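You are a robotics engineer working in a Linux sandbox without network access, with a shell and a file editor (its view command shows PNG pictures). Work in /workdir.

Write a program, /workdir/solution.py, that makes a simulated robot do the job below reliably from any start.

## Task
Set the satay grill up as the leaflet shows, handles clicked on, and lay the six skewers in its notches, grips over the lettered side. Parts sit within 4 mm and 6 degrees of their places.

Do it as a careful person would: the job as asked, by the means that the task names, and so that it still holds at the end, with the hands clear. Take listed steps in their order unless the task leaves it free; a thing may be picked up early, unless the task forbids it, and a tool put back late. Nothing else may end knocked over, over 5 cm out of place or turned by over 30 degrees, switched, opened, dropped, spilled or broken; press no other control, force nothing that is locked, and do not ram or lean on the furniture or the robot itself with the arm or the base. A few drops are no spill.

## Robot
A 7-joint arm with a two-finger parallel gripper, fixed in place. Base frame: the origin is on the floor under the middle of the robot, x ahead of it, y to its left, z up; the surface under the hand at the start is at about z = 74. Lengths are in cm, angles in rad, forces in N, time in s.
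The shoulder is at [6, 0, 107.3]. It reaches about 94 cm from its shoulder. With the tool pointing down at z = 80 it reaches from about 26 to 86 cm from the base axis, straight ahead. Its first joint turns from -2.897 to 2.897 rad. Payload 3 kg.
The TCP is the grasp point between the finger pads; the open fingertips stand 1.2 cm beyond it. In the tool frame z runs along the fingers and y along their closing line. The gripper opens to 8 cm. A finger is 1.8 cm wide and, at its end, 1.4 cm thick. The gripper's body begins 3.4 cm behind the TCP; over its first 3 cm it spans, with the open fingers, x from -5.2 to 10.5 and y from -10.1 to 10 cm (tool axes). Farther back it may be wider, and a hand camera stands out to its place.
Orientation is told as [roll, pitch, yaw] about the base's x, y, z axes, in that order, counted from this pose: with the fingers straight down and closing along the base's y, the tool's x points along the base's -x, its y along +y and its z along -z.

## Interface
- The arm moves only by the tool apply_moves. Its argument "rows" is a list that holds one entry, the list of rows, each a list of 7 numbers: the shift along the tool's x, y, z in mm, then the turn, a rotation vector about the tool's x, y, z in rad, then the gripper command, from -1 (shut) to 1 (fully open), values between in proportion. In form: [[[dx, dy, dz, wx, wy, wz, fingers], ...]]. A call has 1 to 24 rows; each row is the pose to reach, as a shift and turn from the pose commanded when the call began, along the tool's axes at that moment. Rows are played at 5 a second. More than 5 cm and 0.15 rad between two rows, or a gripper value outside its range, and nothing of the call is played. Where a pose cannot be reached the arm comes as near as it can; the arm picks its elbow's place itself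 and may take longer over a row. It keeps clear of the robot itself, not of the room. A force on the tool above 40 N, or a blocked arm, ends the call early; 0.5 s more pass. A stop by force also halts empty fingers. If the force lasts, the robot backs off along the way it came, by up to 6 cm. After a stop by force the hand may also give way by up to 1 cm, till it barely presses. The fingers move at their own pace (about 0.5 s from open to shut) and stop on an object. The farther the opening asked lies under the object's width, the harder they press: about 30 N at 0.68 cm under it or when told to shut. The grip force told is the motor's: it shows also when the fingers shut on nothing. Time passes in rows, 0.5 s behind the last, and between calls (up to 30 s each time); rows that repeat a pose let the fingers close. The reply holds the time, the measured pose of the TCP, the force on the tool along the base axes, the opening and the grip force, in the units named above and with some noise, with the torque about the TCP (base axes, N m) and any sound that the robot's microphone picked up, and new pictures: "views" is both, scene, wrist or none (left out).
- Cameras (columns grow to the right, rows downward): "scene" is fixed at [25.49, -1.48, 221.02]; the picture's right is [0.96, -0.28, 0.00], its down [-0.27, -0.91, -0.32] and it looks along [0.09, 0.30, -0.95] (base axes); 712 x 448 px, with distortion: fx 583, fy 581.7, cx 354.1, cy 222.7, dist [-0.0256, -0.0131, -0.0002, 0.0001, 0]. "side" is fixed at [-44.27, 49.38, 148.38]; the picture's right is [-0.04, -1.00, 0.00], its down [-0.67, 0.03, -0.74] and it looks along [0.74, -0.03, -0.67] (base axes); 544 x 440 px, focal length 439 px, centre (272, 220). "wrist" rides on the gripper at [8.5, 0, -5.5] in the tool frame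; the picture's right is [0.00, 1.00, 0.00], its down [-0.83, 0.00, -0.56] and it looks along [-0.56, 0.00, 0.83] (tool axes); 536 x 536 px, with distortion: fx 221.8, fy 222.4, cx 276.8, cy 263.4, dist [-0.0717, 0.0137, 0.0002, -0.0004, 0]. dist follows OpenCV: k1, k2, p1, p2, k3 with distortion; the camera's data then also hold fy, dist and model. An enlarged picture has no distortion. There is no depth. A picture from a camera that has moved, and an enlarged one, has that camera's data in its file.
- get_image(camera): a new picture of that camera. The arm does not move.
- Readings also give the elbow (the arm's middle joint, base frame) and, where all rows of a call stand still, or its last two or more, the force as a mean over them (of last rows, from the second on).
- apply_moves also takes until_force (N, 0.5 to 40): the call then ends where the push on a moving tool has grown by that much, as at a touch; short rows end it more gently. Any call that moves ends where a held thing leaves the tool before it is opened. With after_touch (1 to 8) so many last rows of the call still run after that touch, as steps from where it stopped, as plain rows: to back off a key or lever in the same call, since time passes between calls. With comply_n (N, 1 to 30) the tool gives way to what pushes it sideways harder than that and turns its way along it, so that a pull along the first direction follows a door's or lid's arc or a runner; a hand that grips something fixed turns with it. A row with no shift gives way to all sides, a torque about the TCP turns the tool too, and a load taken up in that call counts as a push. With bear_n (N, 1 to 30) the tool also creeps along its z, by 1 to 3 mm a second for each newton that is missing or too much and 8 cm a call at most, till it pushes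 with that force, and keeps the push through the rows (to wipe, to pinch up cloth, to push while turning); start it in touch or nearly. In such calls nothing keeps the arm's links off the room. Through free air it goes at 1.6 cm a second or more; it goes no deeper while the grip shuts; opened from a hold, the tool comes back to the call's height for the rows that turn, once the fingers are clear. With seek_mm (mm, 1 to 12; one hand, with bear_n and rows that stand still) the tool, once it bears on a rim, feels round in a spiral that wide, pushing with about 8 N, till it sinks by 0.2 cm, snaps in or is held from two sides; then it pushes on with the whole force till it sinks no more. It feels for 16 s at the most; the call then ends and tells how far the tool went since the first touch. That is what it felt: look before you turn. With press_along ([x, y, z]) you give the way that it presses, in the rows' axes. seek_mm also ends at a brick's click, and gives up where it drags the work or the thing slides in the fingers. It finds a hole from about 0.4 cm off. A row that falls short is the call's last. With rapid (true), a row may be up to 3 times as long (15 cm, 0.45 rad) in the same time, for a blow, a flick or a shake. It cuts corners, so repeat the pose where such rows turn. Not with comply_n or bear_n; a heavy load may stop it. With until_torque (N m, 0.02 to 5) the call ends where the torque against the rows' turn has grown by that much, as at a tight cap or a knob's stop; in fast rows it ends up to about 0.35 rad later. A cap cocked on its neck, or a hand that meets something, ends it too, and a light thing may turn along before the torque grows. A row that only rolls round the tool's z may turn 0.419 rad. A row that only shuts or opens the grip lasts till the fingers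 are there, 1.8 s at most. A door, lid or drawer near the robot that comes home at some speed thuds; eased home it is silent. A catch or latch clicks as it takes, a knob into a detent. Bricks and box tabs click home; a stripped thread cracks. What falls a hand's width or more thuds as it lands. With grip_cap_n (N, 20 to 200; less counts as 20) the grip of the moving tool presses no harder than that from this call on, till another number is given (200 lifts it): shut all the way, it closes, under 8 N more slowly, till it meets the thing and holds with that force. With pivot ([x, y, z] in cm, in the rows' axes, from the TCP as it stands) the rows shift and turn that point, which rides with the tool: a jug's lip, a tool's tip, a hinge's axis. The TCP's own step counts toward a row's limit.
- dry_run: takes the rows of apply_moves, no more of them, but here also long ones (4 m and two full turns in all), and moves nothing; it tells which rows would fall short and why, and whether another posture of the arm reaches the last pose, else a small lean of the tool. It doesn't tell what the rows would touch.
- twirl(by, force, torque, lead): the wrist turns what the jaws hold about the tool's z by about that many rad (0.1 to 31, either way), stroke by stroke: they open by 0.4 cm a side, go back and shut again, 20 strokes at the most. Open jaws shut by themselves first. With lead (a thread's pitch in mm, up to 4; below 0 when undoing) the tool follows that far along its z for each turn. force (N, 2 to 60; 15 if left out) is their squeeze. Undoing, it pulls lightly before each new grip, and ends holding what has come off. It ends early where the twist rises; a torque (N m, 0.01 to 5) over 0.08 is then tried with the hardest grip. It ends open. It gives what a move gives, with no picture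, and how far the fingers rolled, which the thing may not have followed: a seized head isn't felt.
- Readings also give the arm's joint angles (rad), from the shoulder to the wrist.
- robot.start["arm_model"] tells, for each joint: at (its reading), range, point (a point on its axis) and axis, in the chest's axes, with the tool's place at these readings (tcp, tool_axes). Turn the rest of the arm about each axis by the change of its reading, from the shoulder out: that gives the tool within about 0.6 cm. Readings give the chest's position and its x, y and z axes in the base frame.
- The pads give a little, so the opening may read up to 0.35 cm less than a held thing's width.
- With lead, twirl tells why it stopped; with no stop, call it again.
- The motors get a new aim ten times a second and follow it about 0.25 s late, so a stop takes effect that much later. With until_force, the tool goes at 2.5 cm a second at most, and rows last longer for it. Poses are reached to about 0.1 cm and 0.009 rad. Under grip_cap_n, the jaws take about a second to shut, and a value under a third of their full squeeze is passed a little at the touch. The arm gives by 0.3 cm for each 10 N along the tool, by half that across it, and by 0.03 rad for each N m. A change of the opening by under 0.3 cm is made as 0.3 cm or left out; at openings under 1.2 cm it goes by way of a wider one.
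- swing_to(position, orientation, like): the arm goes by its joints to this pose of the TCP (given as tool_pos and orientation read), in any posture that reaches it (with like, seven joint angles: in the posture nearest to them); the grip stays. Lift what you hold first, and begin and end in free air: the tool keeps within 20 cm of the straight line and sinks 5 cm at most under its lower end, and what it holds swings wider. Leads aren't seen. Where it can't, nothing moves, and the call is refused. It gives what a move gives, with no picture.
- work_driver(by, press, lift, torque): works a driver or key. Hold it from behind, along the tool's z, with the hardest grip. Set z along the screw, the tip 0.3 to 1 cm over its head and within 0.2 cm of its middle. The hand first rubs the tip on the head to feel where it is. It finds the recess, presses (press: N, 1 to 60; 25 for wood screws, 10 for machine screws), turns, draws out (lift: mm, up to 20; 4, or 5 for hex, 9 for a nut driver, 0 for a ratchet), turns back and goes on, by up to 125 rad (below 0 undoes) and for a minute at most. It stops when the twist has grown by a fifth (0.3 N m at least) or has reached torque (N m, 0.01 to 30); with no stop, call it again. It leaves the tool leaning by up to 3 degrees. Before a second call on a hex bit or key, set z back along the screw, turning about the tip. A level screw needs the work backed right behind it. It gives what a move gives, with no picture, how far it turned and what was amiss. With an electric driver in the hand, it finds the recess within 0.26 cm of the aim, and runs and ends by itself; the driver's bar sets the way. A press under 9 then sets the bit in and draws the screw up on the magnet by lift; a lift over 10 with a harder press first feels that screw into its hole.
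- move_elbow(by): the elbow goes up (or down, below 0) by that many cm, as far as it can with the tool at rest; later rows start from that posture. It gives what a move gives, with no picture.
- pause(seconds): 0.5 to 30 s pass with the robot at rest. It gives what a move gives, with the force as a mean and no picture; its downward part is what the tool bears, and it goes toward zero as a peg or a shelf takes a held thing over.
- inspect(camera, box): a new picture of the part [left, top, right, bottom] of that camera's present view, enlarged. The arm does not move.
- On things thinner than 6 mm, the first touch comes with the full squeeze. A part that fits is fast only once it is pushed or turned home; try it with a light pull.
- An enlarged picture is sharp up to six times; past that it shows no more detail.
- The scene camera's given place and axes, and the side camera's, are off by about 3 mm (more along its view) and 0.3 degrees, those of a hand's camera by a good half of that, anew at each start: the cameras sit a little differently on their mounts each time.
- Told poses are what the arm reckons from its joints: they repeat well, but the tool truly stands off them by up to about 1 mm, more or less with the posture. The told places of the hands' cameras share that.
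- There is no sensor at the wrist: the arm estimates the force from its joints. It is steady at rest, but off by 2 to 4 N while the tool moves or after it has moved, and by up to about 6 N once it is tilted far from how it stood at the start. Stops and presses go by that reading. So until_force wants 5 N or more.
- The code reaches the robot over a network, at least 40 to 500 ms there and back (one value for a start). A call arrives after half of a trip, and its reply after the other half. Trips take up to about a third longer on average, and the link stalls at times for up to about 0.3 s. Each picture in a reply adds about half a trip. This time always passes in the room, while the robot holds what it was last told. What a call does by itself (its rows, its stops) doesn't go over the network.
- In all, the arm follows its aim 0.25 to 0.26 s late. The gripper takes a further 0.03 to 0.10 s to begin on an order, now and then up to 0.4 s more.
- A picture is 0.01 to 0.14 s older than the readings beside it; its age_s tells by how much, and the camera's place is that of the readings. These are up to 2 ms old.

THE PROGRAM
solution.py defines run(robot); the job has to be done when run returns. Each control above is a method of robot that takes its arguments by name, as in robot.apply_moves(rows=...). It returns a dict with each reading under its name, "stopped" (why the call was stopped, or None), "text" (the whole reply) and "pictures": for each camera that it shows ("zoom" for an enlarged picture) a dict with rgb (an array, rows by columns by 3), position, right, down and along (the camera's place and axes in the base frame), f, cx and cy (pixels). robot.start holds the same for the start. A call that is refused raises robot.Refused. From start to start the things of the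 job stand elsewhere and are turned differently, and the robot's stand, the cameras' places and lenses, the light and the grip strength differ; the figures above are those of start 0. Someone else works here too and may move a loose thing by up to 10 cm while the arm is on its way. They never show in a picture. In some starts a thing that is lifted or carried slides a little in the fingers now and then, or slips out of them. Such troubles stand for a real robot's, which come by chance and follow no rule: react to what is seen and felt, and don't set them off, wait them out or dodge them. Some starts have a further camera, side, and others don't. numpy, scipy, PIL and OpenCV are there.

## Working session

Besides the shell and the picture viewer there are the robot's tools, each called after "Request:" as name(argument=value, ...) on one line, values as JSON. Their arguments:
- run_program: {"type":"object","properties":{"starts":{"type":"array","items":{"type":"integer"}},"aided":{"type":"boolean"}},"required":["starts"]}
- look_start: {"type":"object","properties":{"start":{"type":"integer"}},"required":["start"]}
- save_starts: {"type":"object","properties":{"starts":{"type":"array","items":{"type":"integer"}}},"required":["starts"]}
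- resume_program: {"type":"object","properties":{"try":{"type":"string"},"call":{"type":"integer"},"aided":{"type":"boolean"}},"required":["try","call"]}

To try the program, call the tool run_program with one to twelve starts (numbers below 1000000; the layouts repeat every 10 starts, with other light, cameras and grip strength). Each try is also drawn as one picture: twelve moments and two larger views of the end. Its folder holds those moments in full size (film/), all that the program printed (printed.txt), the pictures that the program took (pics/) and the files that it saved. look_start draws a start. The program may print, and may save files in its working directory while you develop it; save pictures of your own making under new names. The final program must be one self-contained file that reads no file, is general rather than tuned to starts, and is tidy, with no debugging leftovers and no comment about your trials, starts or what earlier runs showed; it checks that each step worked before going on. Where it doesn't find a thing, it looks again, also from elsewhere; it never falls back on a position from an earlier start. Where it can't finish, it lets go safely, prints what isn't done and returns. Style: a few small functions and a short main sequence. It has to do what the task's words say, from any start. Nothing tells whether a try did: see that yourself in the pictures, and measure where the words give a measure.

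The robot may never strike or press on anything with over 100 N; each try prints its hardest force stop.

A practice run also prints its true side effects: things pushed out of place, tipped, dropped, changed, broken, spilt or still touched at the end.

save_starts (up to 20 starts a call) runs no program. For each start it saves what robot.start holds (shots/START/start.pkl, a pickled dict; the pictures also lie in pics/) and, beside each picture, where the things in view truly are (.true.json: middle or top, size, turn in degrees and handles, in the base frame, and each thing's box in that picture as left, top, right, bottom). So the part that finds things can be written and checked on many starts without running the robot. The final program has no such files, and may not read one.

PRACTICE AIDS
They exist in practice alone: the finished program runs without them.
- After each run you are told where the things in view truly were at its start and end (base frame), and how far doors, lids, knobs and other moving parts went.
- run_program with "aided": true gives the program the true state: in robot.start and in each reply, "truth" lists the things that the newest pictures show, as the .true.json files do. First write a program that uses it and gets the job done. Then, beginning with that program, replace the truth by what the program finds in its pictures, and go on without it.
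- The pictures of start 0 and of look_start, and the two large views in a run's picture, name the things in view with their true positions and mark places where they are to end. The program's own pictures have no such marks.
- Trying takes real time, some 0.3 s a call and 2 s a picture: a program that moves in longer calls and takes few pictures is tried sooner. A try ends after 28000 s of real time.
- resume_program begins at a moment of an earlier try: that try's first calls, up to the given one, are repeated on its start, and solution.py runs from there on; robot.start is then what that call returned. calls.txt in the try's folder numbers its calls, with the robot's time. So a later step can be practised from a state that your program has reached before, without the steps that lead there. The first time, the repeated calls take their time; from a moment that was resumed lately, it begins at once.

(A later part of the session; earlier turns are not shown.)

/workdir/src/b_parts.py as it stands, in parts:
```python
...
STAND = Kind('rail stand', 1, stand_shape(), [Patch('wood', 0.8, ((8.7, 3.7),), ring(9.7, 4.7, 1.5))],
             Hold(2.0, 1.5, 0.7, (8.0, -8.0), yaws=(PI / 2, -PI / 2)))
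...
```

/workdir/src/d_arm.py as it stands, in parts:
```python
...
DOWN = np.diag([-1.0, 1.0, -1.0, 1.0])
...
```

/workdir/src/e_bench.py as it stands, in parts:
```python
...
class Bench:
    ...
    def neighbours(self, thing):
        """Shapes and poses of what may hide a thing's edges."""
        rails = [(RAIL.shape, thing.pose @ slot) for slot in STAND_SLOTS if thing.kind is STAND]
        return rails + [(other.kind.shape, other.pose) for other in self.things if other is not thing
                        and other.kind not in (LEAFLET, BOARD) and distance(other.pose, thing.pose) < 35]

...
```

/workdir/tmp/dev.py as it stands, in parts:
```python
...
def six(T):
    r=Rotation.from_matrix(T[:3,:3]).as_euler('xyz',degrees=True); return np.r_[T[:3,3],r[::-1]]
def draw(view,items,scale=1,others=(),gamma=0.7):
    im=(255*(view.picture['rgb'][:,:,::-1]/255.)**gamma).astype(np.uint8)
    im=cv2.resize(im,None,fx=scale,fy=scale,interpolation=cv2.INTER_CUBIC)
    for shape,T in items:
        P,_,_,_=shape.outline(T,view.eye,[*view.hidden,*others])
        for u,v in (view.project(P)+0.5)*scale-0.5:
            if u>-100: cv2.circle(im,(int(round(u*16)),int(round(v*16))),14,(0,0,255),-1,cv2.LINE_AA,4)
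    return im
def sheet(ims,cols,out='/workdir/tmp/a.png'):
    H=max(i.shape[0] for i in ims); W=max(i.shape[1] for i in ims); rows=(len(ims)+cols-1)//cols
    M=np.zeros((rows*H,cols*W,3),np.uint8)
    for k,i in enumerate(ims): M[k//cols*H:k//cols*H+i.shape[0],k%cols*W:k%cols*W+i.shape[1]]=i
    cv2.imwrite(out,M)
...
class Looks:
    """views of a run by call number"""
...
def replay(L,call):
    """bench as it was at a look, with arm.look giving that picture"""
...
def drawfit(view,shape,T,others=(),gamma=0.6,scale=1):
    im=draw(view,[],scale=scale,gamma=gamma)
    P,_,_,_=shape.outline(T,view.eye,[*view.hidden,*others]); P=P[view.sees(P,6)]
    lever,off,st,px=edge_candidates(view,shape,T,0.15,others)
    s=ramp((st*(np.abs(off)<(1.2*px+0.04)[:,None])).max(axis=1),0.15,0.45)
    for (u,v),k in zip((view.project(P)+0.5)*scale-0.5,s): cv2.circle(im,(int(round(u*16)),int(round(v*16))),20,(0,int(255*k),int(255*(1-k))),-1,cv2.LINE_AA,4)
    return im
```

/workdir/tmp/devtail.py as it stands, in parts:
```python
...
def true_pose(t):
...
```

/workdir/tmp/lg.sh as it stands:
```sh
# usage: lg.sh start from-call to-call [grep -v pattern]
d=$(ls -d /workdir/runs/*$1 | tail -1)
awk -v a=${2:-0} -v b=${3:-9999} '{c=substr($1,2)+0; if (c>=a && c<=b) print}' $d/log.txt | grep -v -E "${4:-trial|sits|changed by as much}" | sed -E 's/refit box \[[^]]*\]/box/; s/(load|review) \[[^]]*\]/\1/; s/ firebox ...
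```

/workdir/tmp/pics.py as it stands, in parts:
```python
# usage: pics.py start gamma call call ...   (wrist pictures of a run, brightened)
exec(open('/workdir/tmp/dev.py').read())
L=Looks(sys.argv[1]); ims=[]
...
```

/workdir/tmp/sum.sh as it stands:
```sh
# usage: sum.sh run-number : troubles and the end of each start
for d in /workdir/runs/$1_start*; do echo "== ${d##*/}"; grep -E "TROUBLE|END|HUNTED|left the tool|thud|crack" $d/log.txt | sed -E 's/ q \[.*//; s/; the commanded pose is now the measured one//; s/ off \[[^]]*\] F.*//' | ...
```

Request:
run_program(starts=[40,41,43,44,45,46,47,48,49,50,52,53], aided=true)

```text
start 40: the program ran to its end; ended at 704 s after 491 calls; force stops 0; side effects: none; picture: runs/024_start40/film.png
truly, at the start (base frame, cm): grill firebox middle [39.8, 41.1, 79.1], turned -46.0 degrees; fire grate middle [20.2, 57.0, 76.2], turned 46.0 degrees; charcoal log middle [9.3, 65.1, 75.7], turned 103.0 degrees; charcoal log middle [36.2, 80.6, 75.7], turned 87.0 degrees; charcoal log middle [12.3, 75.1, 75.7], turned -147.0 degrees; charcoal log middle [23.5, 80.1, 75.7], turned 25.0 degrees; notched rail middle [27.5, 29.0, 76.3], turned -41.0 degrees; notched rail middle [30.3, 32.3, 76.3], turned -41.0 degrees; shrimp skewer middle [47.5, 7.2, 75.4], turned -123.0 degrees; vegetable skewer middle [72.4, 19.7, 75.6], turned -150.0 degrees; shrimp skewer middle [56.6, 9.7, 75.5], turned 45.0 degrees; shrimp skewer middle [60.2, 13.3, 75.5], turned 45.0 degrees; vegetable skewer middle [67.7, 38.6, 74.8], turned -143.0 degrees; shrimp skewer middle [63.8, 16.9, 75.5], turned 45.0 degrees; grill handle middle [-5.2, 65.8, 75.2], turned -88.0 degrees; grill handle middle [3.4, 53.8, 75.2], turned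 150.0 degrees
truly, at the end (base frame, cm): grill firebox middle [39.8, 41.1, 79.1], turned -46.0 degrees; fire grate middle [39.7, 41.1, 80.4], turned -45.0 degrees; charcoal log middle [33.2, 47.7, 80.5], turned 134.0 degrees; charcoal log middle [42.4, 38.3, 80.5], turned 135.0 degrees; charcoal log middle [46.2, 34.4, 80.5], turned 134.0 degrees; charcoal log middle [37.1, 43.9, 80.5], turned -46.0 degrees; notched rail middle [35.2, 36.8, 84.0], turned 134.0 degrees; notched rail middle [44.2, 45.5, 84.0], turned 134.0 degrees; shrimp skewer middle [30.0, 47.3, 85.0], turned -46.0 degrees; vegetable skewer middle [33.2, 44.2, 85.0], turned -46.0 degrees; shrimp skewer middle [36.5, 41.1, 85.0], turned -46.0 degrees; shrimp skewer middle [39.6, 37.9, 85.0], turned -46.0 degrees; vegetable skewer middle [42.7, 34.7, 85.0], turned -46.0 degrees; shrimp skewer middle [45.9, 31.4, 85.0], turned -46.0 degrees; grill handle middle [51.2, 29.4, 81.7], turned -46.0 degrees; grill handle middle [28.4, 52.8, 81.7], turned 133.0 degrees
Trying again: the arm was stopped on its way (stopped in row 3: the held thing left the tool; the commanded pose is now the measured one)
Trying again: the arm was stopped on its way (stopped in row 3: the held thing left the tool; the commanded pose is now the measured one)

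start 41: the program ran to its end; ended at 757 s after 487 calls; force stops 0; side effects: none; picture: runs/024_start41/film.png
truly, at the start (base frame, cm): grill firebox middle [55.6, 33.3, 79.1], turned -47.0 degrees; fire grate middle [35.1, 54.7, 76.2], turned 60.0 degrees; charcoal log middle [18.4, 62.1, 75.7], turned -41.0 degrees; charcoal log middle [37.6, 77.9, 75.7], turned -71.0 degrees; charcoal log middle [22.8, 72.0, 75.7], turned 49.0 degrees; charcoal log middle [55.1, 50.7, 75.7], turned -134.0 degrees; notched rail middle [42.2, 22.3, 76.3], turned -46.0 degrees; notched rail middle [45.4, 25.4, 76.3], turned -46.0 degrees; shrimp skewer middle [64.1, -4.0, 75.1], turned -128.0 degrees; vegetable skewer middle [81.6, 13.4, 75.6], turned 45.0 degrees; shrimp skewer middle [70.7, 2.6, 75.5], turned 45.0 degrees; shrimp skewer middle [74.4, 6.2, 75.5], turned 45.0 degrees; vegetable skewer middle [86.1, 15.4, 75.6], turned -132.0 degrees; shrimp skewer middle [78.0, 9.8, 75.5], turned 45.0 degrees; grill handle middle [9.8, 56.2, 75.2], turned 31.0 degrees; grill handle middle [18.1, 44.9, 75.2], turned 59.0 degrees
truly, at the end (base frame, cm): grill firebox middle [55.6, 33.3, 79.1], turned -47.0 degrees; fire grate middle [55.7, 33.3, 80.4], turned -48.0 degrees; charcoal log middle [49.3, 40.3, 80.5], turned -47.0 degrees; charcoal log middle [58.2, 30.5, 80.5], turned -48.0 degrees; charcoal log middle [62.0, 26.4, 80.5], turned -48.0 degrees; charcoal log middle [53.0, 36.3, 80.5], turned 133.0 degrees; notched rail middle [50.9, 29.0, 84.0], turned 132.0 degrees; notched rail middle [60.3, 37.5, 84.0], turned 133.0 degrees; shrimp skewer middle [46.4, 40.2, 85.0], turned -48.0 degrees; vegetable skewer middle [58.5, 26.7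, 85.0], turned -47.0 degrees; shrimp skewer middle [52.3, 33.4, 85.0], turned -47.0 degrees; shrimp skewer middle [55.3, 30.0, 85.0], turned -48.0 degrees; vegetable skewer middle [49.5, 36.8, 85.0], turned -48.0 degrees; shrimp skewer middle [61.5, 23.4, 85.0], turned -47.0 degrees; grill handle middle [66.6, 21.3, 81.7], turned -47.0 degrees; grill handle middle [44.6, 45.3, 81.7], turned -47.0 degrees
Trying again: the arm was stopped on its way (stopped in row 3: the held thing left the tool; the commanded pose is now the measured one)
Trying again: the arm was stopped on its way (stopped in row 2: the held thing left the tool; the commanded pose is now the measured one)
Trying again: a vegetable skewer is not in its place

start 43: the program ran to its end; ended at 709 s after 429 calls; force stops 0; side effects: none; picture: runs/024_start43/film.png
truly, at the start (base frame, cm): grill firebox middle [52.0, 14.6, 79.1], turned -92.0 degrees; fire grate middle [53.0, 41.7, 76.2], turned 0.0 degrees; charcoal log middle [44.6, 60.5, 75.7], turned -143.0 degrees; charcoal log middle [71.4, 31.9, 75.7], turned 77.0 degrees; charcoal log middle [56.3, 57.8, 75.7], turned -175.0 degrees; charcoal log middle [66.7, 57.7, 75.7], turned 74.0 degrees; notched rail middle [35.3, 18.3, 76.3], turned -91.0 degrees; notched rail middle [39.7, 18.2, 76.3], turned -91.0 degrees; shrimp skewer middle [36.0, -12.8, 75.5], turned 2.0 degrees; vegetable skewer middle [69.2, 13.7, 74.8], turned -163.0 degrees; shrimp skewer middle [42.3, -18.3, 75.5], turned -3.0 degrees; shrimp skewer middle [47.4, -18.5, 75.5], turned -3.0 degrees; vegetable skewer middle [60.3, -21.4, 75.6], turned 2.0 degrees; shrimp skewer middle [52.5, -18.7, 75.5], turned -3.0 degrees; grill handle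 middle [34.5, 48.6, 75.2], turned -21.0 degrees; grill handle middle [33.1, 63.1, 75.2], turned 53.0 degrees
truly, at the end (base frame, cm): grill firebox middle [52.0, 14.4, 79.1], turned -92.0 degrees; fire grate middle [52.0, 14.4, 80.4], turned -92.0 degrees; charcoal log middle [52.4, 23.8, 80.5], turned 89.0 degrees; charcoal log middle [51.7, 5.1, 80.5], turned -92.0 degrees; charcoal log middle [52.2, 18.2, 80.5], turned 89.0 degrees; charcoal log middle [51.9, 10.7, 80.5], turned -91.0 degrees; notched rail middle [45.7, 14.6, 84.0], turned -92.0 degrees; notched rail middle [58.3, 14.3, 84.0], turned 88.0 degrees; shrimp skewer middle [49.9, 25.7, 85.0], turned -92.0 degrees; vegetable skewer middle [49.6, 7.8, 85.0], turned -92.0 degrees; shrimp skewer middle [49.6, 16.8, 85.0], turned -92.0 degrees; shrimp skewer middle [49.6, 12.2, 85.0], turned -92.0 degrees; vegetable skewer middle [49.7, 21.2, 85.0], turned -92.0 degrees; shrimp skewer middle [49.3, 3.3, 85.0], turned -92.0 degrees; grill handle middle [52.5, 30.7, 81.7], turned -92.0 degrees; grill handle middle [51.5, -1.9, 81.7], turned -91.0 degrees

start 44: the program ran to its end; ended at 623 s after 420 calls; force stops 0; side effects: none; picture: runs/024_start44/film.png
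truly, at the start (base frame, cm): grill firebox middle [58.7, 22.5, 79.1], turned -41.0 degrees; fire grate middle [37.7, 39.0, 76.2], turned 48.0 degrees; charcoal log middle [16.9, 55.0, 75.7], turned -80.0 degrees; charcoal log middle [42.0, 71.8, 75.7], turned -67.0 degrees; charcoal log middle [33.5, 63.1, 75.7], turned 123.0 degrees; charcoal log middle [29.2, 50.2, 75.7], turned -68.0 degrees; notched rail middle [42.2, 8.3, 76.3], turned -49.0 degrees; notched rail middle [45.5, 11.2, 76.3], turned -49.0 degrees; shrimp skewer middle [61.3, -14.3, 75.2], turned -135.0 degrees; vegetable skewer middle [82.6, -1.9, 75.6], turned 45.0 degrees; shrimp skewer middle [71.8, -12.7, 75.5], turned 45.0 degrees; shrimp skewer middle [75.4, -9.1, 75.5], turned 45.0 degrees; vegetable skewer middle [86.2, 1.7, 75.6], turned 45.0 degrees; shrimp skewer middle [79.0, -5.5, 75.5], turned 45.0 degrees; grill handle middle [13.9, 40.1, 75.2], turned -78.0 degrees; grill handle middle [25.9, 24.2, 75.2], turned -106.0 degrees
truly, at the end (base frame, cm): grill firebox middle [58.7, 22.5, 79.1], turned -41.0 degrees; fire grate middle [58.8, 22.6, 80.4], turned 139.0 degrees; charcoal log middle [65.8, 16.4, 80.5], turned -41.0 degrees; charcoal log middle [61.6, 20.0, 80.5], turned -42.0 degrees; charcoal log middle [55.8, 24.9, 80.5], turned 139.0 degrees; charcoal log middle [51.6, 28.5, 80.5], turned -40.0 degrees; notched rail middle [54.6, 17.8, 84.0], turned 139.0 degrees; notched rail middle [62.8, 27.3, 84.0], turned 139.0 degrees; shrimp skewer middle [48.6, 28.1, 85.0], turned -41.0 degrees; vegetable skewer middle [52.1, 25.2, 85.0], turned -41.0 degrees; shrimp skewer middle [55.5, 22.1, 85.0], turned -41.0 degrees; shrimp skewer middle [58.9, 19.3, 85.0], turned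 -41.0 degrees; vegetable skewer middle [62.2, 16.3, 85.0], turned -41.0 degrees; shrimp skewer middle [65.7, 13.4, 85.0], turned -41.0 degrees; grill handle middle [71.0, 11.9, 81.7], turned -42.0 degrees; grill handle middle [46.4, 33.2, 81.7], turned 139.0 degrees

start 45: the program ran to its end; ended at 659 s after 419 calls; force stops 0; side effects: none; picture: runs/024_start45/film.png
truly, at the start (base frame, cm): grill firebox middle [47.7, 41.4, 79.1], turned -40.0 degrees; fire grate middle [31.5, 60.9, 76.2], turned 46.0 degrees; charcoal log middle [5.0, 70.5, 75.7], turned -13.0 degrees; charcoal log middle [19.4, 74.0, 75.7], turned -112.0 degrees; charcoal log middle [51.2, 59.7, 75.7], turned -41.0 degrees; charcoal log middle [44.1, 78.2, 75.7], turned -141.0 degrees; notched rail middle [33.6, 29.8, 76.3], turned -44.0 degrees; notched rail middle [36.6, 33.0, 76.3], turned -44.0 degrees; shrimp skewer middle [60.2, 1.9, 75.5], turned 45.0 degrees; vegetable skewer middle [74.5, 16.4, 75.6], turned 45.0 degrees; shrimp skewer middle [63.8, 5.6, 75.5], turned 45.0 degrees; shrimp skewer middle [67.3, 9.2, 75.5], turned 45.0 degrees; vegetable skewer middle [82.7, 22.6, 75.4], turned -103.0 degrees; shrimp skewer middle [70.9, 12.8, 75.5], turned 45.0 degrees; grill handle middle [9.2, 56.0, 75.2], turned 76.0 degrees; grill handle middle [18.1, 43.9, 75.2], turned 54.0 degrees
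truly, at the end (base frame, cm): grill firebox middle [47.6, 41.4, 79.1], turned -40.0 degrees; fire grate middle [47.6, 41.4, 80.4], turned -40.0 degrees; charcoal log middle [40.4, 47.4, 80.5], turned -40.0 degrees; charcoal log middle [44.6, 43.9, 80.5], turned 140.0 degrees; charcoal log middle [54.8, 35.4, 80.5], turned -39.0 degrees; charcoal log middle [50.7, 38.9, 80.5], turned 141.0 degrees; notched rail middle [43.6, 36.7, 84.0], turned 140.0 degrees; notched rail middle [51.8, 46.2, 84.0], turned 140.0 degrees; shrimp skewer middle [37.6, 46.9, 85.0], turned -40.0 degrees; vegetable skewer middle [51.3, 35.3, 85.0], turned -40.0 degrees; shrimp skewer middle [44.5, 41.2, 85.0], turned -40.0 degrees; shrimp skewer middle [47.9, 38.2, 85.0], turned -40.0 degrees; vegetable skewer middle [40.9, 43.9, 85.0], turned -40.0 degrees; shrimp skewer middle [54.8, 32.4, 85.0], turned -40.0 degrees; grill handle middle [60.1, 31.0, 81.7], turned -40.0 degrees; grill handle middle [35.2, 51.9, 81.7], turned -41.0 degrees

start 46: the program ran to its end; ended at 773 s after 503 calls; force stops 0; side effects: none; picture: runs/024_start46/film.png
truly, at the start (base frame, cm): grill firebox middle [41.5, 40.5, 79.1], turned -42.0 degrees; fire grate middle [22.1, 59.9, 76.2], turned 45.0 degrees; charcoal log middle [3.5, 70.9, 75.7], turned -31.0 degrees; charcoal log middle [16.2, 75.3, 75.7], turned -101.0 degrees; charcoal log middle [37.6, 74.4, 75.7], turned -124.0 degrees; charcoal log middle [25.2, 83.9, 75.7], turned 138.0 degrees; notched rail middle [26.3, 30.0, 76.3], turned -47.0 degrees; notched rail middle [29.5, 33.0, 76.3], turned -47.0 degrees; shrimp skewer middle [50.6, 1.2, 75.2], turned 38.0 degrees; vegetable skewer middle [67.2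, 19.7, 75.6], turned 47.0 degrees; shrimp skewer middle [56.7, 8.5, 75.5], turned 47.0 degrees; shrimp skewer middle [60.2, 12.2, 75.5], turned 47.0 degrees; vegetable skewer middle [62.1, 40.7, 74.8], turned -116.0 degrees; shrimp skewer middle [63.7, 15.9, 75.5], turned 47.0 degrees; grill handle middle [2.3, 54.5, 75.2], turned 54.0 degrees; grill handle middle [10.6, 44.1, 75.2], turned 67.0 degrees
truly, at the end (base frame, cm): grill firebox middle [41.5, 40.5, 79.1], turned -42.0 degrees; fire grate middle [41.5, 40.5, 80.4], turned -42.0 degrees; charcoal log middle [34.5, 46.7, 80.5], turned -42.0 degrees; charcoal log middle [48.3, 34.3, 80.5], turned 138.0 degrees; charcoal log middle [38.6, 43.1, 80.5], turned 138.0 degrees; charcoal log middle [44.2, 37.9, 80.5], turned 138.0 degrees; notched rail middle [37.2, 35.9, 84.0], turned 138.0 degrees; notched rail middle [45.6, 45.3, 84.0], turned 138.0 degrees; shrimp skewer middle [31.8, 46.6, 85.0], turned -42.0 degrees; vegetable skewer middle [34.8, 43.3, 85.0], turned -42.0 degrees; shrimp skewer middle [38.2, 40.3, 85.0], turned -42.0 degrees; shrimp skewer middle [41.4, 37.1, 85.0], turned -42.0 degrees; vegetable skewer middle [45.1, 34.5, 85.0], turned -42.0 degrees; shrimp skewer middle [48.2, 31.2, 85.0], turned -42.0 degrees; grill handle middle [53.5, 29.5, 81.7], turned -42.0 degrees; grill handle middle [29.4, 51.4, 81.7], turned -42.0 degrees
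Trying again: the arm was stopped on its way (stopped in row 3: the held thing left the tool; the commanded pose is now the measured one)

start 47: the program ran to its end; ended at 589 s after 363 calls; force stops 0; side effects: none; picture: runs/024_start47/film.png
truly, at the start (base frame, cm): grill firebox middle [41.3, 49.9, 79.1], turned -36.0 degrees; fire grate middle [19.9, 65.1, 76.2], turned 44.0 degrees; charcoal log middle [-0.3, 80.8, 75.7], turned 137.0 degrees; charcoal log middle [16.7, 78.6, 75.7], turned 50.0 degrees; charcoal log middle [45.9, 65.3, 75.7], turned -144.0 degrees; charcoal log middle [30.0, 83.1, 75.7], turned 132.0 degrees; notched rail middle [28.7, 35.7, 76.3], turned -45.0 degrees; notched rail middle [31.8, 38.8, 76.3], turned -45.0 degrees; shrimp skewer middle [46.1, 13.1, 74.7], turned 46.0 degrees; vegetable skewer middle [68.1, 29.3, 75.6], turned 51.0 degrees; shrimp skewer middle [58.3, 13.1, 75.5], turned -129.0 degrees; shrimp skewer middle [61.7, 21.4, 75.5], turned 51.0 degrees; vegetable skewer middle [74.7, 31.7, 75.6], turned -138.0 degrees; shrimp skewer middle [64.9, 25.4, 75.5], turned 51.0 degrees; grill handle middle [2.3, 64.5, 75.2], turned 83.0 degrees; grill handle middle [10.4, 48.2, 75.2], turned -137.0 degrees
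truly, at the end (base frame, cm): grill firebox middle [41.3, 49.8, 79.1], turned -36.0 degrees; fire grate middle [41.4, 49.8, 80.4], turned -37.0 degrees; charcoal log middle [48.7, 44.2, 80.5], turned 144.0 degrees; charcoal log middle [33.8, 55.4, 80.5], turned -35.0 degrees; charcoal log middle [38.1, 52.2, 80.5], turned 142.0 degrees; charcoal log middle [44.4, 47.4, 80.5], turned 143.0 degrees; notched rail middle [37.6, 44.8, 84.0], turned 144.0 degrees; notched rail middle [45.1, 54.9, 84.0], turned 144.0 degrees; shrimp skewer middle [46.1, 13.1, 74.7], turned 46.0 degrees; vegetable skewer middle [68.1, 29.3, 75.6], turned 51.0 degrees; shrimp skewer middle [58.3, 13.1, 75.5], turned -129.0 degrees; shrimp skewer middle [61.7, 21.4, 75.5], turned 51.0 degrees; vegetable skewer middle [74.7, 31.7, 75.6], turned -138.0 degrees; shrimp skewer middle [64.9, 25.4, 75.5], turned 51.0 degrees; grill handle middle [54.4, 40.1, 81.7], turned -37.0 degrees; grill handle middle [28.2, 59.5, 81.7], turned 143.0 degrees
Trying again: the rail does not go into its place
Stopped: the rail stand is not where it was. Not in place: vegetable skewer, shrimp skewer, shrimp skewer, vegetable skewer, shrimp skewer, shrimp skewer

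start 48: the program ran to its end; ended at 186 s after 96 calls; force stops 0; side effects: none; picture: runs/024_start48/film.png
truly, at the start (base frame, cm): grill firebox middle [60.0, 15.6, 79.1], turned -94.0 degrees; fire grate middle [58.0, 41.7, 76.2], turned 0.0 degrees; charcoal log middle [49.2, 54.1, 75.7], turned 0.0 degrees; charcoal log middle [55.0, 53.1, 75.7], turned -2.0 degrees; charcoal log middle [62.1, 55.5, 75.7], turned -3.0 degrees; charcoal log middle [73.2, 54.8, 75.7], turned -147.0 degrees; notched rail middle [41.4, 18.1, 76.3], turned -98.0 degrees; notched rail middle [45.8, 17.5, 76.3], turned -98.0 degrees; shrimp skewer middle [40.8, -17.7, 75.5], turned -1.0 degrees; vegetable skewer middle [61.2, -17.9, 75.6], turned -1.0 degrees; shrimp skewer middle [45.9, -17.7, 75.5], turned -1.0 degrees; shrimp skewer middle [51.0, -17.8, 75.5], turned -1.0 degrees; vegetable skewer middle [83.1, -12.5, 74.8], turned 163.0 degrees; shrimp skewer middle [56.1, -17.8, 75.5], turned -1.0 degrees; grill handle middle [57.9, 66.7, 75.2], turned 100.0 degrees; grill handle middle [40.5, 49.2, 75.2], turned 1.0 degrees
truly, at the end (base frame, cm): grill firebox middle [60.0, 15.6, 79.1], turned -94.0 degrees; fire grate middle [58.0, 41.7, 76.2], turned 0.0 degrees; charcoal log middle [49.2, 54.1, 75.7], turned 0.0 degrees; charcoal log middle [55.0, 53.1, 75.7], turned -2.0 degrees; charcoal log middle [62.1, 55.5, 75.7], turned -3.0 degrees; charcoal log middle [73.2, 54.8, 75.7], turned -147.0 degrees; notched rail middle [41.4, 18.1, 76.3], turned -98.0 degrees; notched rail middle [45.8, 17.5, 76.3], turned -98.0 degrees; shrimp skewer middle [40.8, -17.7, 75.5], turned -1.0 degrees; vegetable skewer middle [61.2, -17.9, 75.6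], turned -1.0 degrees; shrimp skewer middle [45.9, -17.7, 75.5], turned -1.0 degrees; shrimp skewer middle [51.0, -17.8, 75.5], turned -1.0 degrees; vegetable skewer middle [83.1, -12.5, 74.8], turned 163.0 degrees; shrimp skewer middle [56.1, -17.8, 75.5], turned -1.0 degrees; grill handle middle [58.6, -0.7, 83.0], turned 86.0 degrees; grill handle middle [61.2, 31.8, 81.7], turned -94.0 degrees
Trying again: a handle does not click on
Trying again: no handle can be reached
Trying again: no handle can be reached
Trying again: no handle can be reached
Trying again: no handle can be reached
Stopped: no handle can be reached. Not in place: handle, grate, log, log, log, log, rail, rail, vegetable skewer, shrimp skewer, shrimp skewer, vegetable skewer, shrimp skewer, shrimp skewer

start 49: the program ran to its end; ended at 730 s after 423 calls; force stops 0; side effects: none; picture: runs/024_start49/film.png
truly, at the start (base frame, cm): grill firebox middle [39.6, 45.7, 79.1], turned 137.0 degrees; fire grate middle [15.9, 58.4, 76.2], turned 41.0 degrees; charcoal log middle [-11.5, 60.9, 75.7], turned 38.0 degrees; charcoal log middle [-1.9, 75.0, 75.7], turned 41.0 degrees; charcoal log middle [35.2, 78.9, 75.7], turned 78.0 degrees; charcoal log middle [17.1, 80.9, 75.7], turned -49.0 degrees; notched rail middle [23.9, 24.9, 76.3], turned -44.0 degrees; notched rail middle [26.9, 28.0, 76.3], turned -44.0 degrees; shrimp skewer middle [46.9, 5.8, 75.5], turned 45.0 degrees; vegetable skewer middle [61.2, 20.3, 75.6], turned 45.0 degrees; shrimp skewer middle [50.5, 9.4, 75.5], turned 45.0 degrees; shrimp skewer middle [54.0, 13.0, 75.5], turned 45.0 degrees; vegetable skewer middle [75.8, 29.5, 74.9], turned 101.0 degrees; shrimp skewer middle [57.6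, 16.7, 75.5], turned 45.0 degrees; grill handle middle [6.2, 63.3, 75.2], turned 143.0 degrees; grill handle middle [21.5, 41.7, 75.2], turned -137.0 degrees
truly, at the end (base frame, cm): grill firebox middle [39.6, 45.7, 79.1], turned 136.0 degrees; fire grate middle [39.7, 45.7, 80.4], turned 137.0 degrees; charcoal log middle [46.4, 39.3, 80.5], turned 137.0 degrees; charcoal log middle [32.9, 52.0, 80.5], turned 136.0 degrees; charcoal log middle [36.7, 48.3, 80.5], turned 137.0 degrees; charcoal log middle [42.4, 43.1, 80.5], turned 137.0 degrees; notched rail middle [43.9, 50.3, 84.0], turned -44.0 degrees; notched rail middle [35.3, 41.1, 84.0], turned -43.0 degrees; shrimp skewer middle [49.3, 39.7, 85.0], turned 136.0 degrees; vegetable skewer middle [46.1, 42.7, 85.0], turned 136.0 degrees; shrimp skewer middle [42.8, 45.8, 85.0], turned 136.0 degrees; shrimp skewer middle [39.6, 48.9, 85.0], turned 137.0 degrees; vegetable skewer middle [36.4, 52.1, 85.0], turned 137.0 degrees; shrimp skewer middle [33.0, 55.1, 85.0], turned 137.0 degrees; grill handle middle [51.4, 34.4, 81.7], turned -43.0 degrees; grill handle middle [27.8, 56.9, 81.7], turned -44.0 degrees

start 50: the program ran to its end; ended at 628 s after 446 calls; force stops 0; side effects: none; picture: runs/024_start50/film.png
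truly, at the start (base frame, cm): grill firebox middle [39.8, 41.1, 79.1], turned -46.0 degrees; fire grate middle [20.2, 57.0, 76.2], turned 46.0 degrees; charcoal log middle [9.3, 65.1, 75.7], turned 103.0 degrees; charcoal log middle [36.2, 80.6, 75.7], turned 87.0 degrees; charcoal log middle [12.3, 75.1, 75.7], turned -147.0 degrees; charcoal log middle [23.5, 80.1, 75.7], turned 25.0 degrees; notched rail middle [27.5, 29.0, 76.3], turned -41.0 degrees; notched rail middle [30.3, 32.3, 76.3], turned -41.0 degrees; shrimp skewer middle [47.5, 7.2, 75.4], turned -123.0 degrees; vegetable skewer middle [72.4, 19.7, 75.6], turned -150.0 degrees; shrimp skewer middle [56.6, 9.7, 75.5], turned 45.0 degrees; shrimp skewer middle [60.2, 13.3, 75.5], turned 45.0 degrees; vegetable skewer middle [67.7, 38.6, 74.8], turned -143.0 degrees; shrimp skewer middle [63.8, 16.9, 75.5], turned 45.0 degrees; grill handle middle [-5.2, 65.8, 75.2], turned -88.0 degrees; grill handle middle [3.4, 53.8, 75.2], turned 150.0 degrees
truly, at the end (base frame, cm): grill firebox middle [39.8, 41.0, 79.1], turned -46.0 degrees; fire grate middle [39.8, 41.0, 80.4], turned -46.0 degrees; charcoal log middle [33.2, 47.7, 80.5], turned 134.0 degrees; charcoal log middle [42.4, 38.2, 80.5], turned 135.0 degrees; charcoal log middle [46.3, 34.3, 80.5], turned 135.0 degrees; charcoal log middle [37.1, 43.8, 80.5], turned -45.0 degrees; notched rail middle [35.3, 36.7, 84.0], turned 134.0 degrees; notched rail middle [44.4, 45.4, 84.0], turned 134.0 degrees; shrimp skewer middle [30.2, 47.4, 85.0], turned -46.0 degrees; vegetable skewer middle [33.3, 44.1, 85.0], turned -46.0 degrees; shrimp skewer middle [36.6, 41.0, 85.0], turned -46.0 degrees; shrimp skewer middle [39.8, 37.8, 85.0], turned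 -46.0 degrees; vegetable skewer middle [42.8, 34.5, 85.0], turned -46.0 degrees; shrimp skewer middle [46.0, 31.4, 85.0], turned -46.0 degrees; grill handle middle [51.2, 29.4, 81.7], turned -45.0 degrees; grill handle middle [28.4, 52.7, 81.7], turned 134.0 degrees

start 52: the program ran to its end; ended at 756 s after 471 calls; force stops 1, the hardest at 40 N; side effects: none; picture: runs/024_start52/film.png
truly, at the start (base frame, cm): grill firebox middle [46.8, 34.4, 79.1], turned -51.0 degrees; fire grate middle [28.2, 53.8, 76.2], turned 49.0 degrees; charcoal log middle [5.3, 55.6, 75.7], turned -61.0 degrees; charcoal log middle [43.1, 79.4, 75.7], turned -140.0 degrees; charcoal log middle [37.4, 74.4, 75.7], turned -138.0 degrees; charcoal log middle [58.0, 48.3, 75.7], turned 3.0 degrees; notched rail middle [37.1, 17.5, 76.3], turned -50.0 degrees; notched rail middle [40.4, 20.3, 76.3], turned -50.0 degrees; shrimp skewer middle [58.3, -5.4, 75.1], turned -142.0 degrees; vegetable skewer middle [75.6, 11.9, 75.6], turned 40.0 degrees; shrimp skewer middle [63.8, 2.1, 75.5], turned 40.0 degrees; shrimp skewer middle [67.7, 5.4, 75.5], turned 40.0 degrees; vegetable skewer middle [72.2, 37.4, 74.8], turned -136.0 degrees; shrimp skewer middle [71.7, 8.7, 75.5], turned 40.0 degrees; grill handle middle [16.0, 39.3, 75.2], turned 79.0 degrees; grill handle middle [17.9, 60.5, 75.2], turned 118.0 degrees
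truly, at the end (base frame, cm): grill firebox middle [46.8, 34.3, 79.1], turned -51.0 degrees; fire grate middle [46.8, 34.4, 80.4], turned -51.0 degrees; charcoal log middle [41.0, 41.6, 80.5], turned -51.0 degrees; charcoal log middle [49.3, 31.3, 80.5], turned 129.0 degrees; charcoal log middle [44.3, 37.4, 80.5], turned 130.0 degrees; charcoal log middle [52.7, 27.1, 80.5], turned 129.0 degrees; notched rail middle [41.9, 30.3, 84.0], turned 129.0 degrees; notched rail middle [51.9, 38.2, 84.0], turned 129.0 degrees; shrimp skewer middle [52.1, 24.1, 85.0], turned -52.0 degrees; vegetable skewer middle [40.8, 38.1, 85.0], turned -51.0 degrees; shrimp skewer middle [38.0, 41.6, 85.0], turned -51.0 degrees; shrimp skewer middle [43.7, 34.6, 85.0], turned -51.0 degrees; vegetable skewer middle [49.3, 27.6, 85.0], turned -52.0 degrees; shrimp skewer middle [46.5, 31.1, 85.0], turned -51.0 degrees; grill handle middle [36.6, 47.0, 81.7], turned -50.0 degrees; grill handle middle [57.1, 21.6, 81.7], turned 129.0 degrees

start 53: the program ran to its end; ended at 618 s after 431 calls; force stops 0; side effects: none; picture: runs/024_start53/film.png
truly, at the start (base frame, cm): grill firebox middle [52.0, 14.6, 79.1], turned -92.0 degrees; fire grate middle [53.0, 41.7, 76.2], turned 0.0 degrees; charcoal log middle [44.5, 60.5, 75.7], turned -143.0 degrees; charcoal log middle [71.4, 32.0, 75.7], turned 77.0 degrees; charcoal log middle [56.3, 57.9, 75.7], turned -175.0 degrees; charcoal log middle [66.7, 57.7, 75.7], turned 74.0 degrees; notched rail middle [35.3, 18.3, 76.3], turned -91.0 degrees; notched rail middle [39.7, 18.2, 76.3], turned -91.0 degrees; shrimp skewer middle [36.0, -12.8, 75.5], turned 2.0 degrees; vegetable skewer middle [69.2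, 13.7, 74.8], turned -163.0 degrees; shrimp skewer middle [42.3, -18.3, 75.5], turned -3.0 degrees; shrimp skewer middle [47.4, -18.5, 75.5], turned -3.0 degrees; vegetable skewer middle [60.3, -21.4, 75.6], turned 2.0 degrees; shrimp skewer middle [52.5, -18.7, 75.5], turned -3.0 degrees; grill handle middle [34.4, 48.6, 75.2], turned -21.0 degrees; grill handle middle [33.1, 63.1, 75.2], turned 53.0 degrees
truly, at the end (base frame, cm): grill firebox middle [52.0, 14.5, 79.1], turned -91.0 degrees; fire grate middle [52.1, 14.5, 80.4], turned -91.0 degrees; charcoal log middle [52.2, 23.8, 80.5], turned 89.0 degrees; charcoal log middle [51.7, 5.2, 80.5], turned -92.0 degrees; charcoal log middle [52.0, 18.4, 80.5], turned 89.0 degrees; charcoal log middle [51.9, 10.4, 80.5], turned -89.0 degrees; notched rail middle [45.6, 14.6, 84.0], turned -91.0 degrees; notched rail middle [58.3, 14.2, 84.0], turned 89.0 degrees; shrimp skewer middle [50.0, 25.8, 85.0], turned -92.0 degrees; vegetable skewer middle [49.4, 7.8, 85.0], turned -92.0 degrees; shrimp skewer middle [49.6, 16.9, 85.0], turned -92.0 degrees; shrimp skewer middle [49.5, 12.3, 85.0], turned -92.0 degrees; vegetable skewer middle [49.6, 21.4, 85.0], turned -92.0 degrees; shrimp skewer middle [49.4, 3.3, 85.0], turned -92.0 degrees; grill handle middle [52.4, 30.8, 81.7], turned -92.0 degrees; grill handle middle [51.5, -1.8, 81.7], turned -92.0 degrees
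```

```bash
cd /workdir; W=150 sh tmp/sum.sh 024; grep -h STRAIGHTEN runs/024*/log.txt
```

```text
== 024_start40
[202 305s] reply stopped in row 3: the held thing left the tool at [31.56 72.94 81.39 -175.42 0. 179.89]
[430 617s] reply stopped in row 3: the held thing left the tool at [66.2 7.25 80.31 -45.01 0.29 -179.89]
[488 703s] END worst 0.35 shri-11 [0. -0.3 0.] a0 t0
== 024_start41
[53 114s] reply stopped in row 3: the held thing left the tool at [9.8 56.33 81.51 -59.91 -0.34 179.77]
[213 358s] reply stopped in row 2: the held thing left the tool at [36.84 69.03 81.52 -158.74 0.11 179.6]
[343 573s] TROUBLE a vegetable skewer is not in its place
[484 755s] END worst 0.38 vege-7 [0.1 0.3 0.] a-1 t0; shri-11 [0. 0.4 0.] a-1 t0
== 024_start43
[426 707s] END worst 0.25
== 024_start44
[417 621s] END worst 0.16
== 024_start45
[416 657s] END worst 0.26 shri-2 [0. 0.3 0.] a0 t0
== 024_start46
[345 538s] reply stopped in row 3: the held thing left the tool at [62.85 2.64 80.34 -43.12 0.17 180.]
[500 772s] END worst 0.45 shri-11 [0. 0.4 0.] a0 t0; vege7 [-0.1 0.4 0.] a0 t0
== 024_start47
[253 433s] TROUBLE the rail does not go into its place
[360 587s] END worst 43.73 vege-7 [38.1 -0.7 -9.5] a87 t0; shri-11 [42.3 -5.7 -9.5] a87 t0; shri-2 [33.3 -5.7 -9.5] a87 t0; vege7 [24.6 -0.7 -9.5] a87
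== 024_start48
[90 180s] TROUBLE a handle does not click on
[93 182s] TROUBLE no handle can be reached
[93 182s] TROUBLE no handle can be reached
[93 182s] TROUBLE no handle can be reached
[93 182s] TROUBLE no handle can be reached
[93 182s] TROUBLE no handle can be reached
[93 182s] END worst 47.22 hand16 [0.1 -0.3 1.3] a0 t0; grat0 [-25.9 -3.8 -4.2] a-86 t0; log-9 [-27.8 -7.6 -4.8] a-88 t0; log9 [-46.4 -7.6 -4.8] a-88 t
== 024_start49
[420 728s] END worst 0.23
== 024_start50
[443 628s] END worst 0.20
== 024_start52
[468 754s] END worst 0.20
== 024_start53
[428 618s] END worst 0.22
[464 673s] STRAIGHTEN [1.897, -0.517, -0.916, 2.354, -0.445, 1.155, 0.36]
[383 601s] STRAIGHTEN [1.932, -0.553, -0.97, 2.344, -0.485, 1.178, 0.387]
```

```bash
cd /workdir; W=170 sh tmp/lg.sh 024_start48 50 96; echo; W=170 sh tmp/lg.sh 024_start47 335 363
```

```text
[51] locate [57.86 66.7 74.02 10.55 0.1 -0.08] s=1.00 n=102 err=[0. 0. 0. 0.6] handle
[53] locate [57.82 66.71 74.02 10.36 0.1 -0.09] s=0.99 n=107 err=[0.1 0. 0. 0.4] handle
[58] PLAN handle [52.48 62.22 74.02 10.36 0.1 -0.09] grip [0. 0. 2.4 0. 0. 0.] 3.800 None
[61] locate [53.72 63.28 74.02 9.61 0.11 -0.06] s=1.00 n=133 err=[0. 0. 0. 0.6] handle
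[61] PLAN handle [53.72 63.28 74.02 9.61 0.11 -0.06] grip [-2. 0. 2.4 0. 0. 0.] 3.800 None
[63] locate [53.72 63.28 74.02 9.6 0.12 -0.06] s=1.00 n=166 err=[0. 0. 0. 0.6] handle
[65] locate [53.75 63.29 74.02 9.38 0.09 -0.1] s=1.00 n=134 err=[0. 0. 0. 0.4] handle
[71] pinch handle -0.006 2.160 26.000
[75] load s=1.00 n=75 err=[-0.2 0. 0. 0.2] tilt=1 handle moved [0.06 0.02 0.01 -0.05 -0.04 -0.02]
[75] box s=0.84 n=76 err=[0. -0.2 0.1 0.4]
[77] load s=0.97 n=76 err=[-0.1 -0.1 0.1 -0.3] handle moved [0.02 -0.01 0.01 -0.02 -0.05 -0.01]
[77] box s=0.81 n=57 err=[0. -0.1 0.1 0.3]
[82] load s=0.97 n=77 err=[-0.1 0. 0. 0.2] tilt=1 handle moved [0.02 -0.01 0.01 -0.03 -0.05 -0.01]
[82] box s=0.67 n=45 err=[0. -0.1 0.1 0.3]
[82] lowered -0.001
[87] press False 1.261 [-1.3, -1.3, 3.4]
[89] press False 1.261 [0.1, -0.9, 2.8]
[90] TROUBLE a handle does not click on
[90] PLAN handle [58.83 -0.68 80.57 -3.65 0. 0.] grip [0. 0. 3.6 0. 0. 0.] 0.000 [-0.69 -3.94]
[93] locate [65.37 -1.6 74.04 -3.46 0. -0.02] s=0.71 n=112 err=[-6.8 0.4 -7.8 0.5] handle
[93] TROUBLE no handle can be reached
[93] TROUBLE no handle can be reached
[93] TROUBLE no handle can be reached
[93] TROUBLE no handle can be reached
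[93] TROUBLE no handle can be reached
[93] END worst 47.22 hand16 [0.1 -0.3 1.3] a0 t0; grat0 [-25.9 -3.8 -4.2] a-86 t0; log-9 [-27.8 -7.6 -4.8] a-88 t0; log9 [-46.4 -7.6 -4.8] a-88 t0; log-4 [-33.2 -7.6 -4.8

[339] pinch rail -0.004 0.280 29.800
[343] load s=0.98 n=227 err=[0.1 0. 0.1 0.5] rail moved [0.01 -0.03 0. 0.13 0.01 0.]
[343] box s=0.73 n=79 err=[0. 0. 0.1 -0.3]
[345] load s=0.97 n=231 err=[0.1 0. 0.1 0.6] rail moved [-0.02 -0.01 0. -0.08 -0.01 0.]
[345] box s=0.72 n=77 err=[0. 0. 0.1 -0.2]
[350] load s=0.99 n=227 err=[0.1 0. 0.1 -0.1] rail moved [0.01 0.05 0. -0.03 -0.01 -0.02]
[350] box s=0.99 n=42 err=[0. 0. 0.1 -0.2]
[350] lowered 0.051
[355] box s=1.00 n=133 err=[0. 0. 0.1 -0.3]
[355] review s=0.94 n=390 err=[0. 0. 0.1 -0.2] rail off [0.02 0.08 0. 0.07 -0.01 -0.05]
[355] review s=0.75 n=398 err=[0. 0. 0.1 0.] rail off [0.06 -0.01 0. 0.3 -0.02 0.05]
[358] locate [28. 30.77 74.08 135.65 0.07 0.] s=0.52 n=105 rail stand
[360] locate [27.94 30.76 74.08 136.11 0.06 0.] s=0.48 n=73 rail stand
[360] END worst 43.73 vege-7 [38.1 -0.7 -9.5] a87 t0; shri-11 [42.3 -5.7 -9.5] a87 t0; shri-2 [33.3 -5.7 -9.5] a87 t0; vege7 [24.6 -0.7 -9.5] a87 t0; shri2 [28.8 -5.7 -9.
```

```bash
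cd /workdir; W=150 sh tmp/lg.sh 024_start47 205 262 "trial|changed by|box s" | grep -v "^\[2[2-4].\] load" ; cat tmp/pics.py; python - <<'E'
exec(open('/workdir/tmp/dev.py').read())
L=Looks('024_start47'); ims=[]
for c in (358,360):
    b,v=replay(L,c); st=[t for t in b.things if t.kind is STAND][0]
    print(six(st.pose))
    ims.append(drawfit(v,STAND.shape,st.pose,b.neighbours(st)))
sheet(ims,2)
E
```

```text
[206] box s=0.90 n=252 err=[0. 0. 0.1 -0.2]
[206] review s=0.96 n=143 err=[-0.1 0. 0.1 -0.1] log off [0.02 0.03 0. 1.03 -0.02 0.02]
[206] review s=0.98 n=142 err=[-0.1 0. 0.1 0.3] log off [-0.06 0.01 0. 0.46 -0.06 0.01]
[206] review s=0.91 n=179 err=[0. 0. 0.1 0.3] log off [0.03 0.16 0. -1.54 -0.02 0.]
[206] review s=0.91 n=179 err=[0. 0. 0.1 0.7] log off [-0.07 -0.1 0. -0.12 -0.04 -0.03]
[206] sits [0.02 0.03 0.] [0.02 -0.02 1.03]
[206] sits [-0.06 0.01 0.] [0.01 -0.06 0.46]
[206] sits [0.03 0.16 0.] [0. -0.02 -1.54]
[206] sits [-0.07 -0.1 0.] [-0.03 -0.04 -0.12]
[206] PLAN rail [28.77 35.61 74.59 135.42 0.12 0.] grip [0. 0. 3.5 0. 0. 0.] 1.900 None
[209] locate [30.3 37.29 74.08 135.36 -0.07 0.03] s=0.98 n=157 rail stand
[209] locate [28.76 35.72 74.58 135.39 -0.07 0.] s=0.99 n=401 err=[0. 0.1 0.1 0.4] rail
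[211] locate [30.31 37.32 74.09 135.37 -0.12 0.02] s=1.00 n=103 rail stand
[211] locate [28.74 35.73 74.59 135.41 -0.11 -0.02] s=0.99 n=398 err=[0. 0. 0.1 0.4] rail
[215] pinch rail 0.062 0.280 30.100
[219] load s=0.96 n=227 err=[0.1 0. 0.4 -0.3] rail moved [-0.01 -0.02 0. -0.01 0. 0.]
[219] box s=0.80 n=165 err=[0. 0. 0.1 -0.2]
[221] box s=0.79 n=155 err=[0. 0. 0.1 -0.2]
[223] box s=0.90 n=114 err=[0. 0.1 0.1 -0.2]
[223] lowered 1.125
[226] box s=0.80 n=157 err=[0. 0. 0.1 -0.2]
[229] box s=0.87 n=119 err=[0. 0.1 0.1 -0.2]
[229] lowered 1.192
[232] box s=0.80 n=151 err=[0. 0. 0.1 -0.2]
[237] box s=0.85 n=121 err=[0. 0. 0.1 -0.2]
[237] lowered 1.185
[240] box s=0.78 n=152 err=[0. 0. 0.1 -0.2]
[244] box s=0.85 n=121 err=[0. 0. 0.1 -0.2]
[244] lowered 1.163
[247] box s=0.83 n=152 err=[0. 0. 0.1 -0.2]
[252] load s=0.96 n=229 err=[0.3 0. 0.4 0.6] tilt=4 rail moved [-0.02 -0.01 0. 0.04 0. -0.01]
[252] box s=0.86 n=121 err=[0. 0. 0.1 -0.2]
[252] lowered 1.125
[253] TROUBLE the rail does not go into its place
# usage: pics.py start gamma call call ...   (wrist pictures of a run, brightened)
exec(open('/workdir/tmp/dev.py').read())
L=Looks(sys.argv[1]); ims=[]
for c in map(int,sys.argv[3:]):
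    im=draw(L[c],[],gamma=float(sys.argv[2])); cv2.putText(im,str(c),(5,20),0,0.6,(0,255,255),2); ims.append(im[:460])
sheet(ims,min(3,len(ims)))
[ 27.92  30.71  74.1  136.17  -0.21  -0.02]
[ 28.    30.77  74.08 135.65   0.07   0.  ]
```

View /workdir/tmp/a.png

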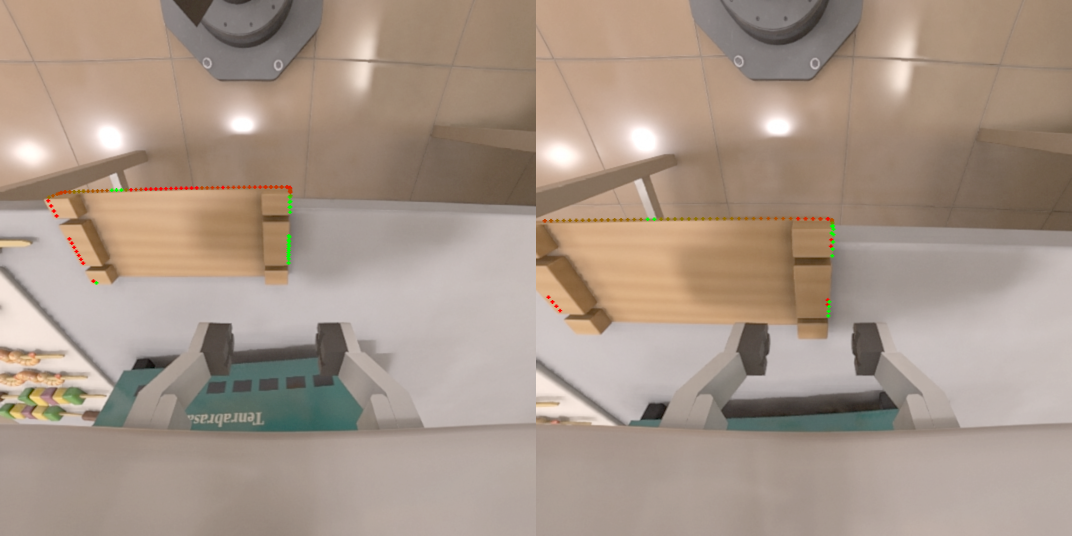

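```bash
cd /workdir; python - <<'E'
exec(open('/workdir/tmp/dev.py').read())
L=Looks('024_start47'); ims=[]
for c in L.calls:
    if 211<=c<=252:
        tr=L.truths[c]; B=[true_pose(t)[1] for t in tr if 'firebox' in t['name']]
        r=L.rows[L.calls.index(c)]; Bx=np.array(r[6]['things'][0][1])
        for t in tr:
            if 'rail' in t['name'] and t['centre'][2]>80: print(c, six(inv(Bx)@true_pose(t)[1])[:4], t['tilt'], 'tool',six(inv(Bx)@np.array(r[3])@DOWN), 'box', six(inv(Bx)@B[0])[:4] if B else '')
for c in (221,223,226):
    ims.append(draw(L[c],[],gamma=0.6)[:440])
sheet(ims,3)
E
```

```text
219 [   0.11   -6.4    11.94 -179.83] 0 tool [ 0.01 -6.34 15.89 -0.15 -0.11  0.23] box [ 0.03 -0.01 -0.06  0.17]
221 [   0.15   -6.38   10.32 -179.83] 0 tool [-0.01 -6.34 14.3  -0.16  0.17 -0.23] box [-0.01 -0.05 -0.08  0.17]
223 [   0.     -6.35    8.92 -179.78] 4 tool [-0.18 -6.29 12.92 -0.11 -0.23 -0.29] box [-0.03 -0.05 -0.08  0.22]
226 [   0.13   -6.38   10.42 -179.77] 3 tool [-0.05 -6.4  14.35 -0.04  0.12  0.11] box [-0.04 -0.06 -0.08  0.23]
229 [   0.29   -6.25    9.   -179.79] 4 tool [ 0.07 -6.23 12.98 -0.12 -0.11 -0.11] box [-0.04 -0.04 -0.1   0.21]
232 [   0.22   -6.33   10.31 -179.76] 4 tool [ 0.08 -6.26 14.33 -0.09 -0.11  0.4 ] box [-0.03 -0.06 -0.09  0.24]
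237 [  0.2   -6.46   9.01 179.23] 4 tool [ 0.02 -6.39 12.98 -0.04  0.   -0.34] box [-0.03 -0.05 -0.09  0.23]
240 [   0.14   -6.37   10.41 -179.78] 4 tool [ 0.02 -6.35 14.32  0.24  0.29  0.52] box [-0.02 -0.05 -0.09  0.22]
244 [  0.37  -6.33   9.   179.23] 4 tool [ 0.22 -6.29 12.96 -0.16  0.    0.11] box [-0.02 -0.04 -0.1   0.23]
247 [   0.29   -6.39   10.4  -179.79] 3 tool [ 0.09 -6.33 14.39  0.23  0.29  0.63] box [-0.01 -0.04 -0.1   0.21]
252 [  0.16  -6.36   9.   179.24] 4 tool [-0.01 -6.29 12.93 -0.2   0.    0.23] box [-0.01 -0.04 -0.1   0.24]
```

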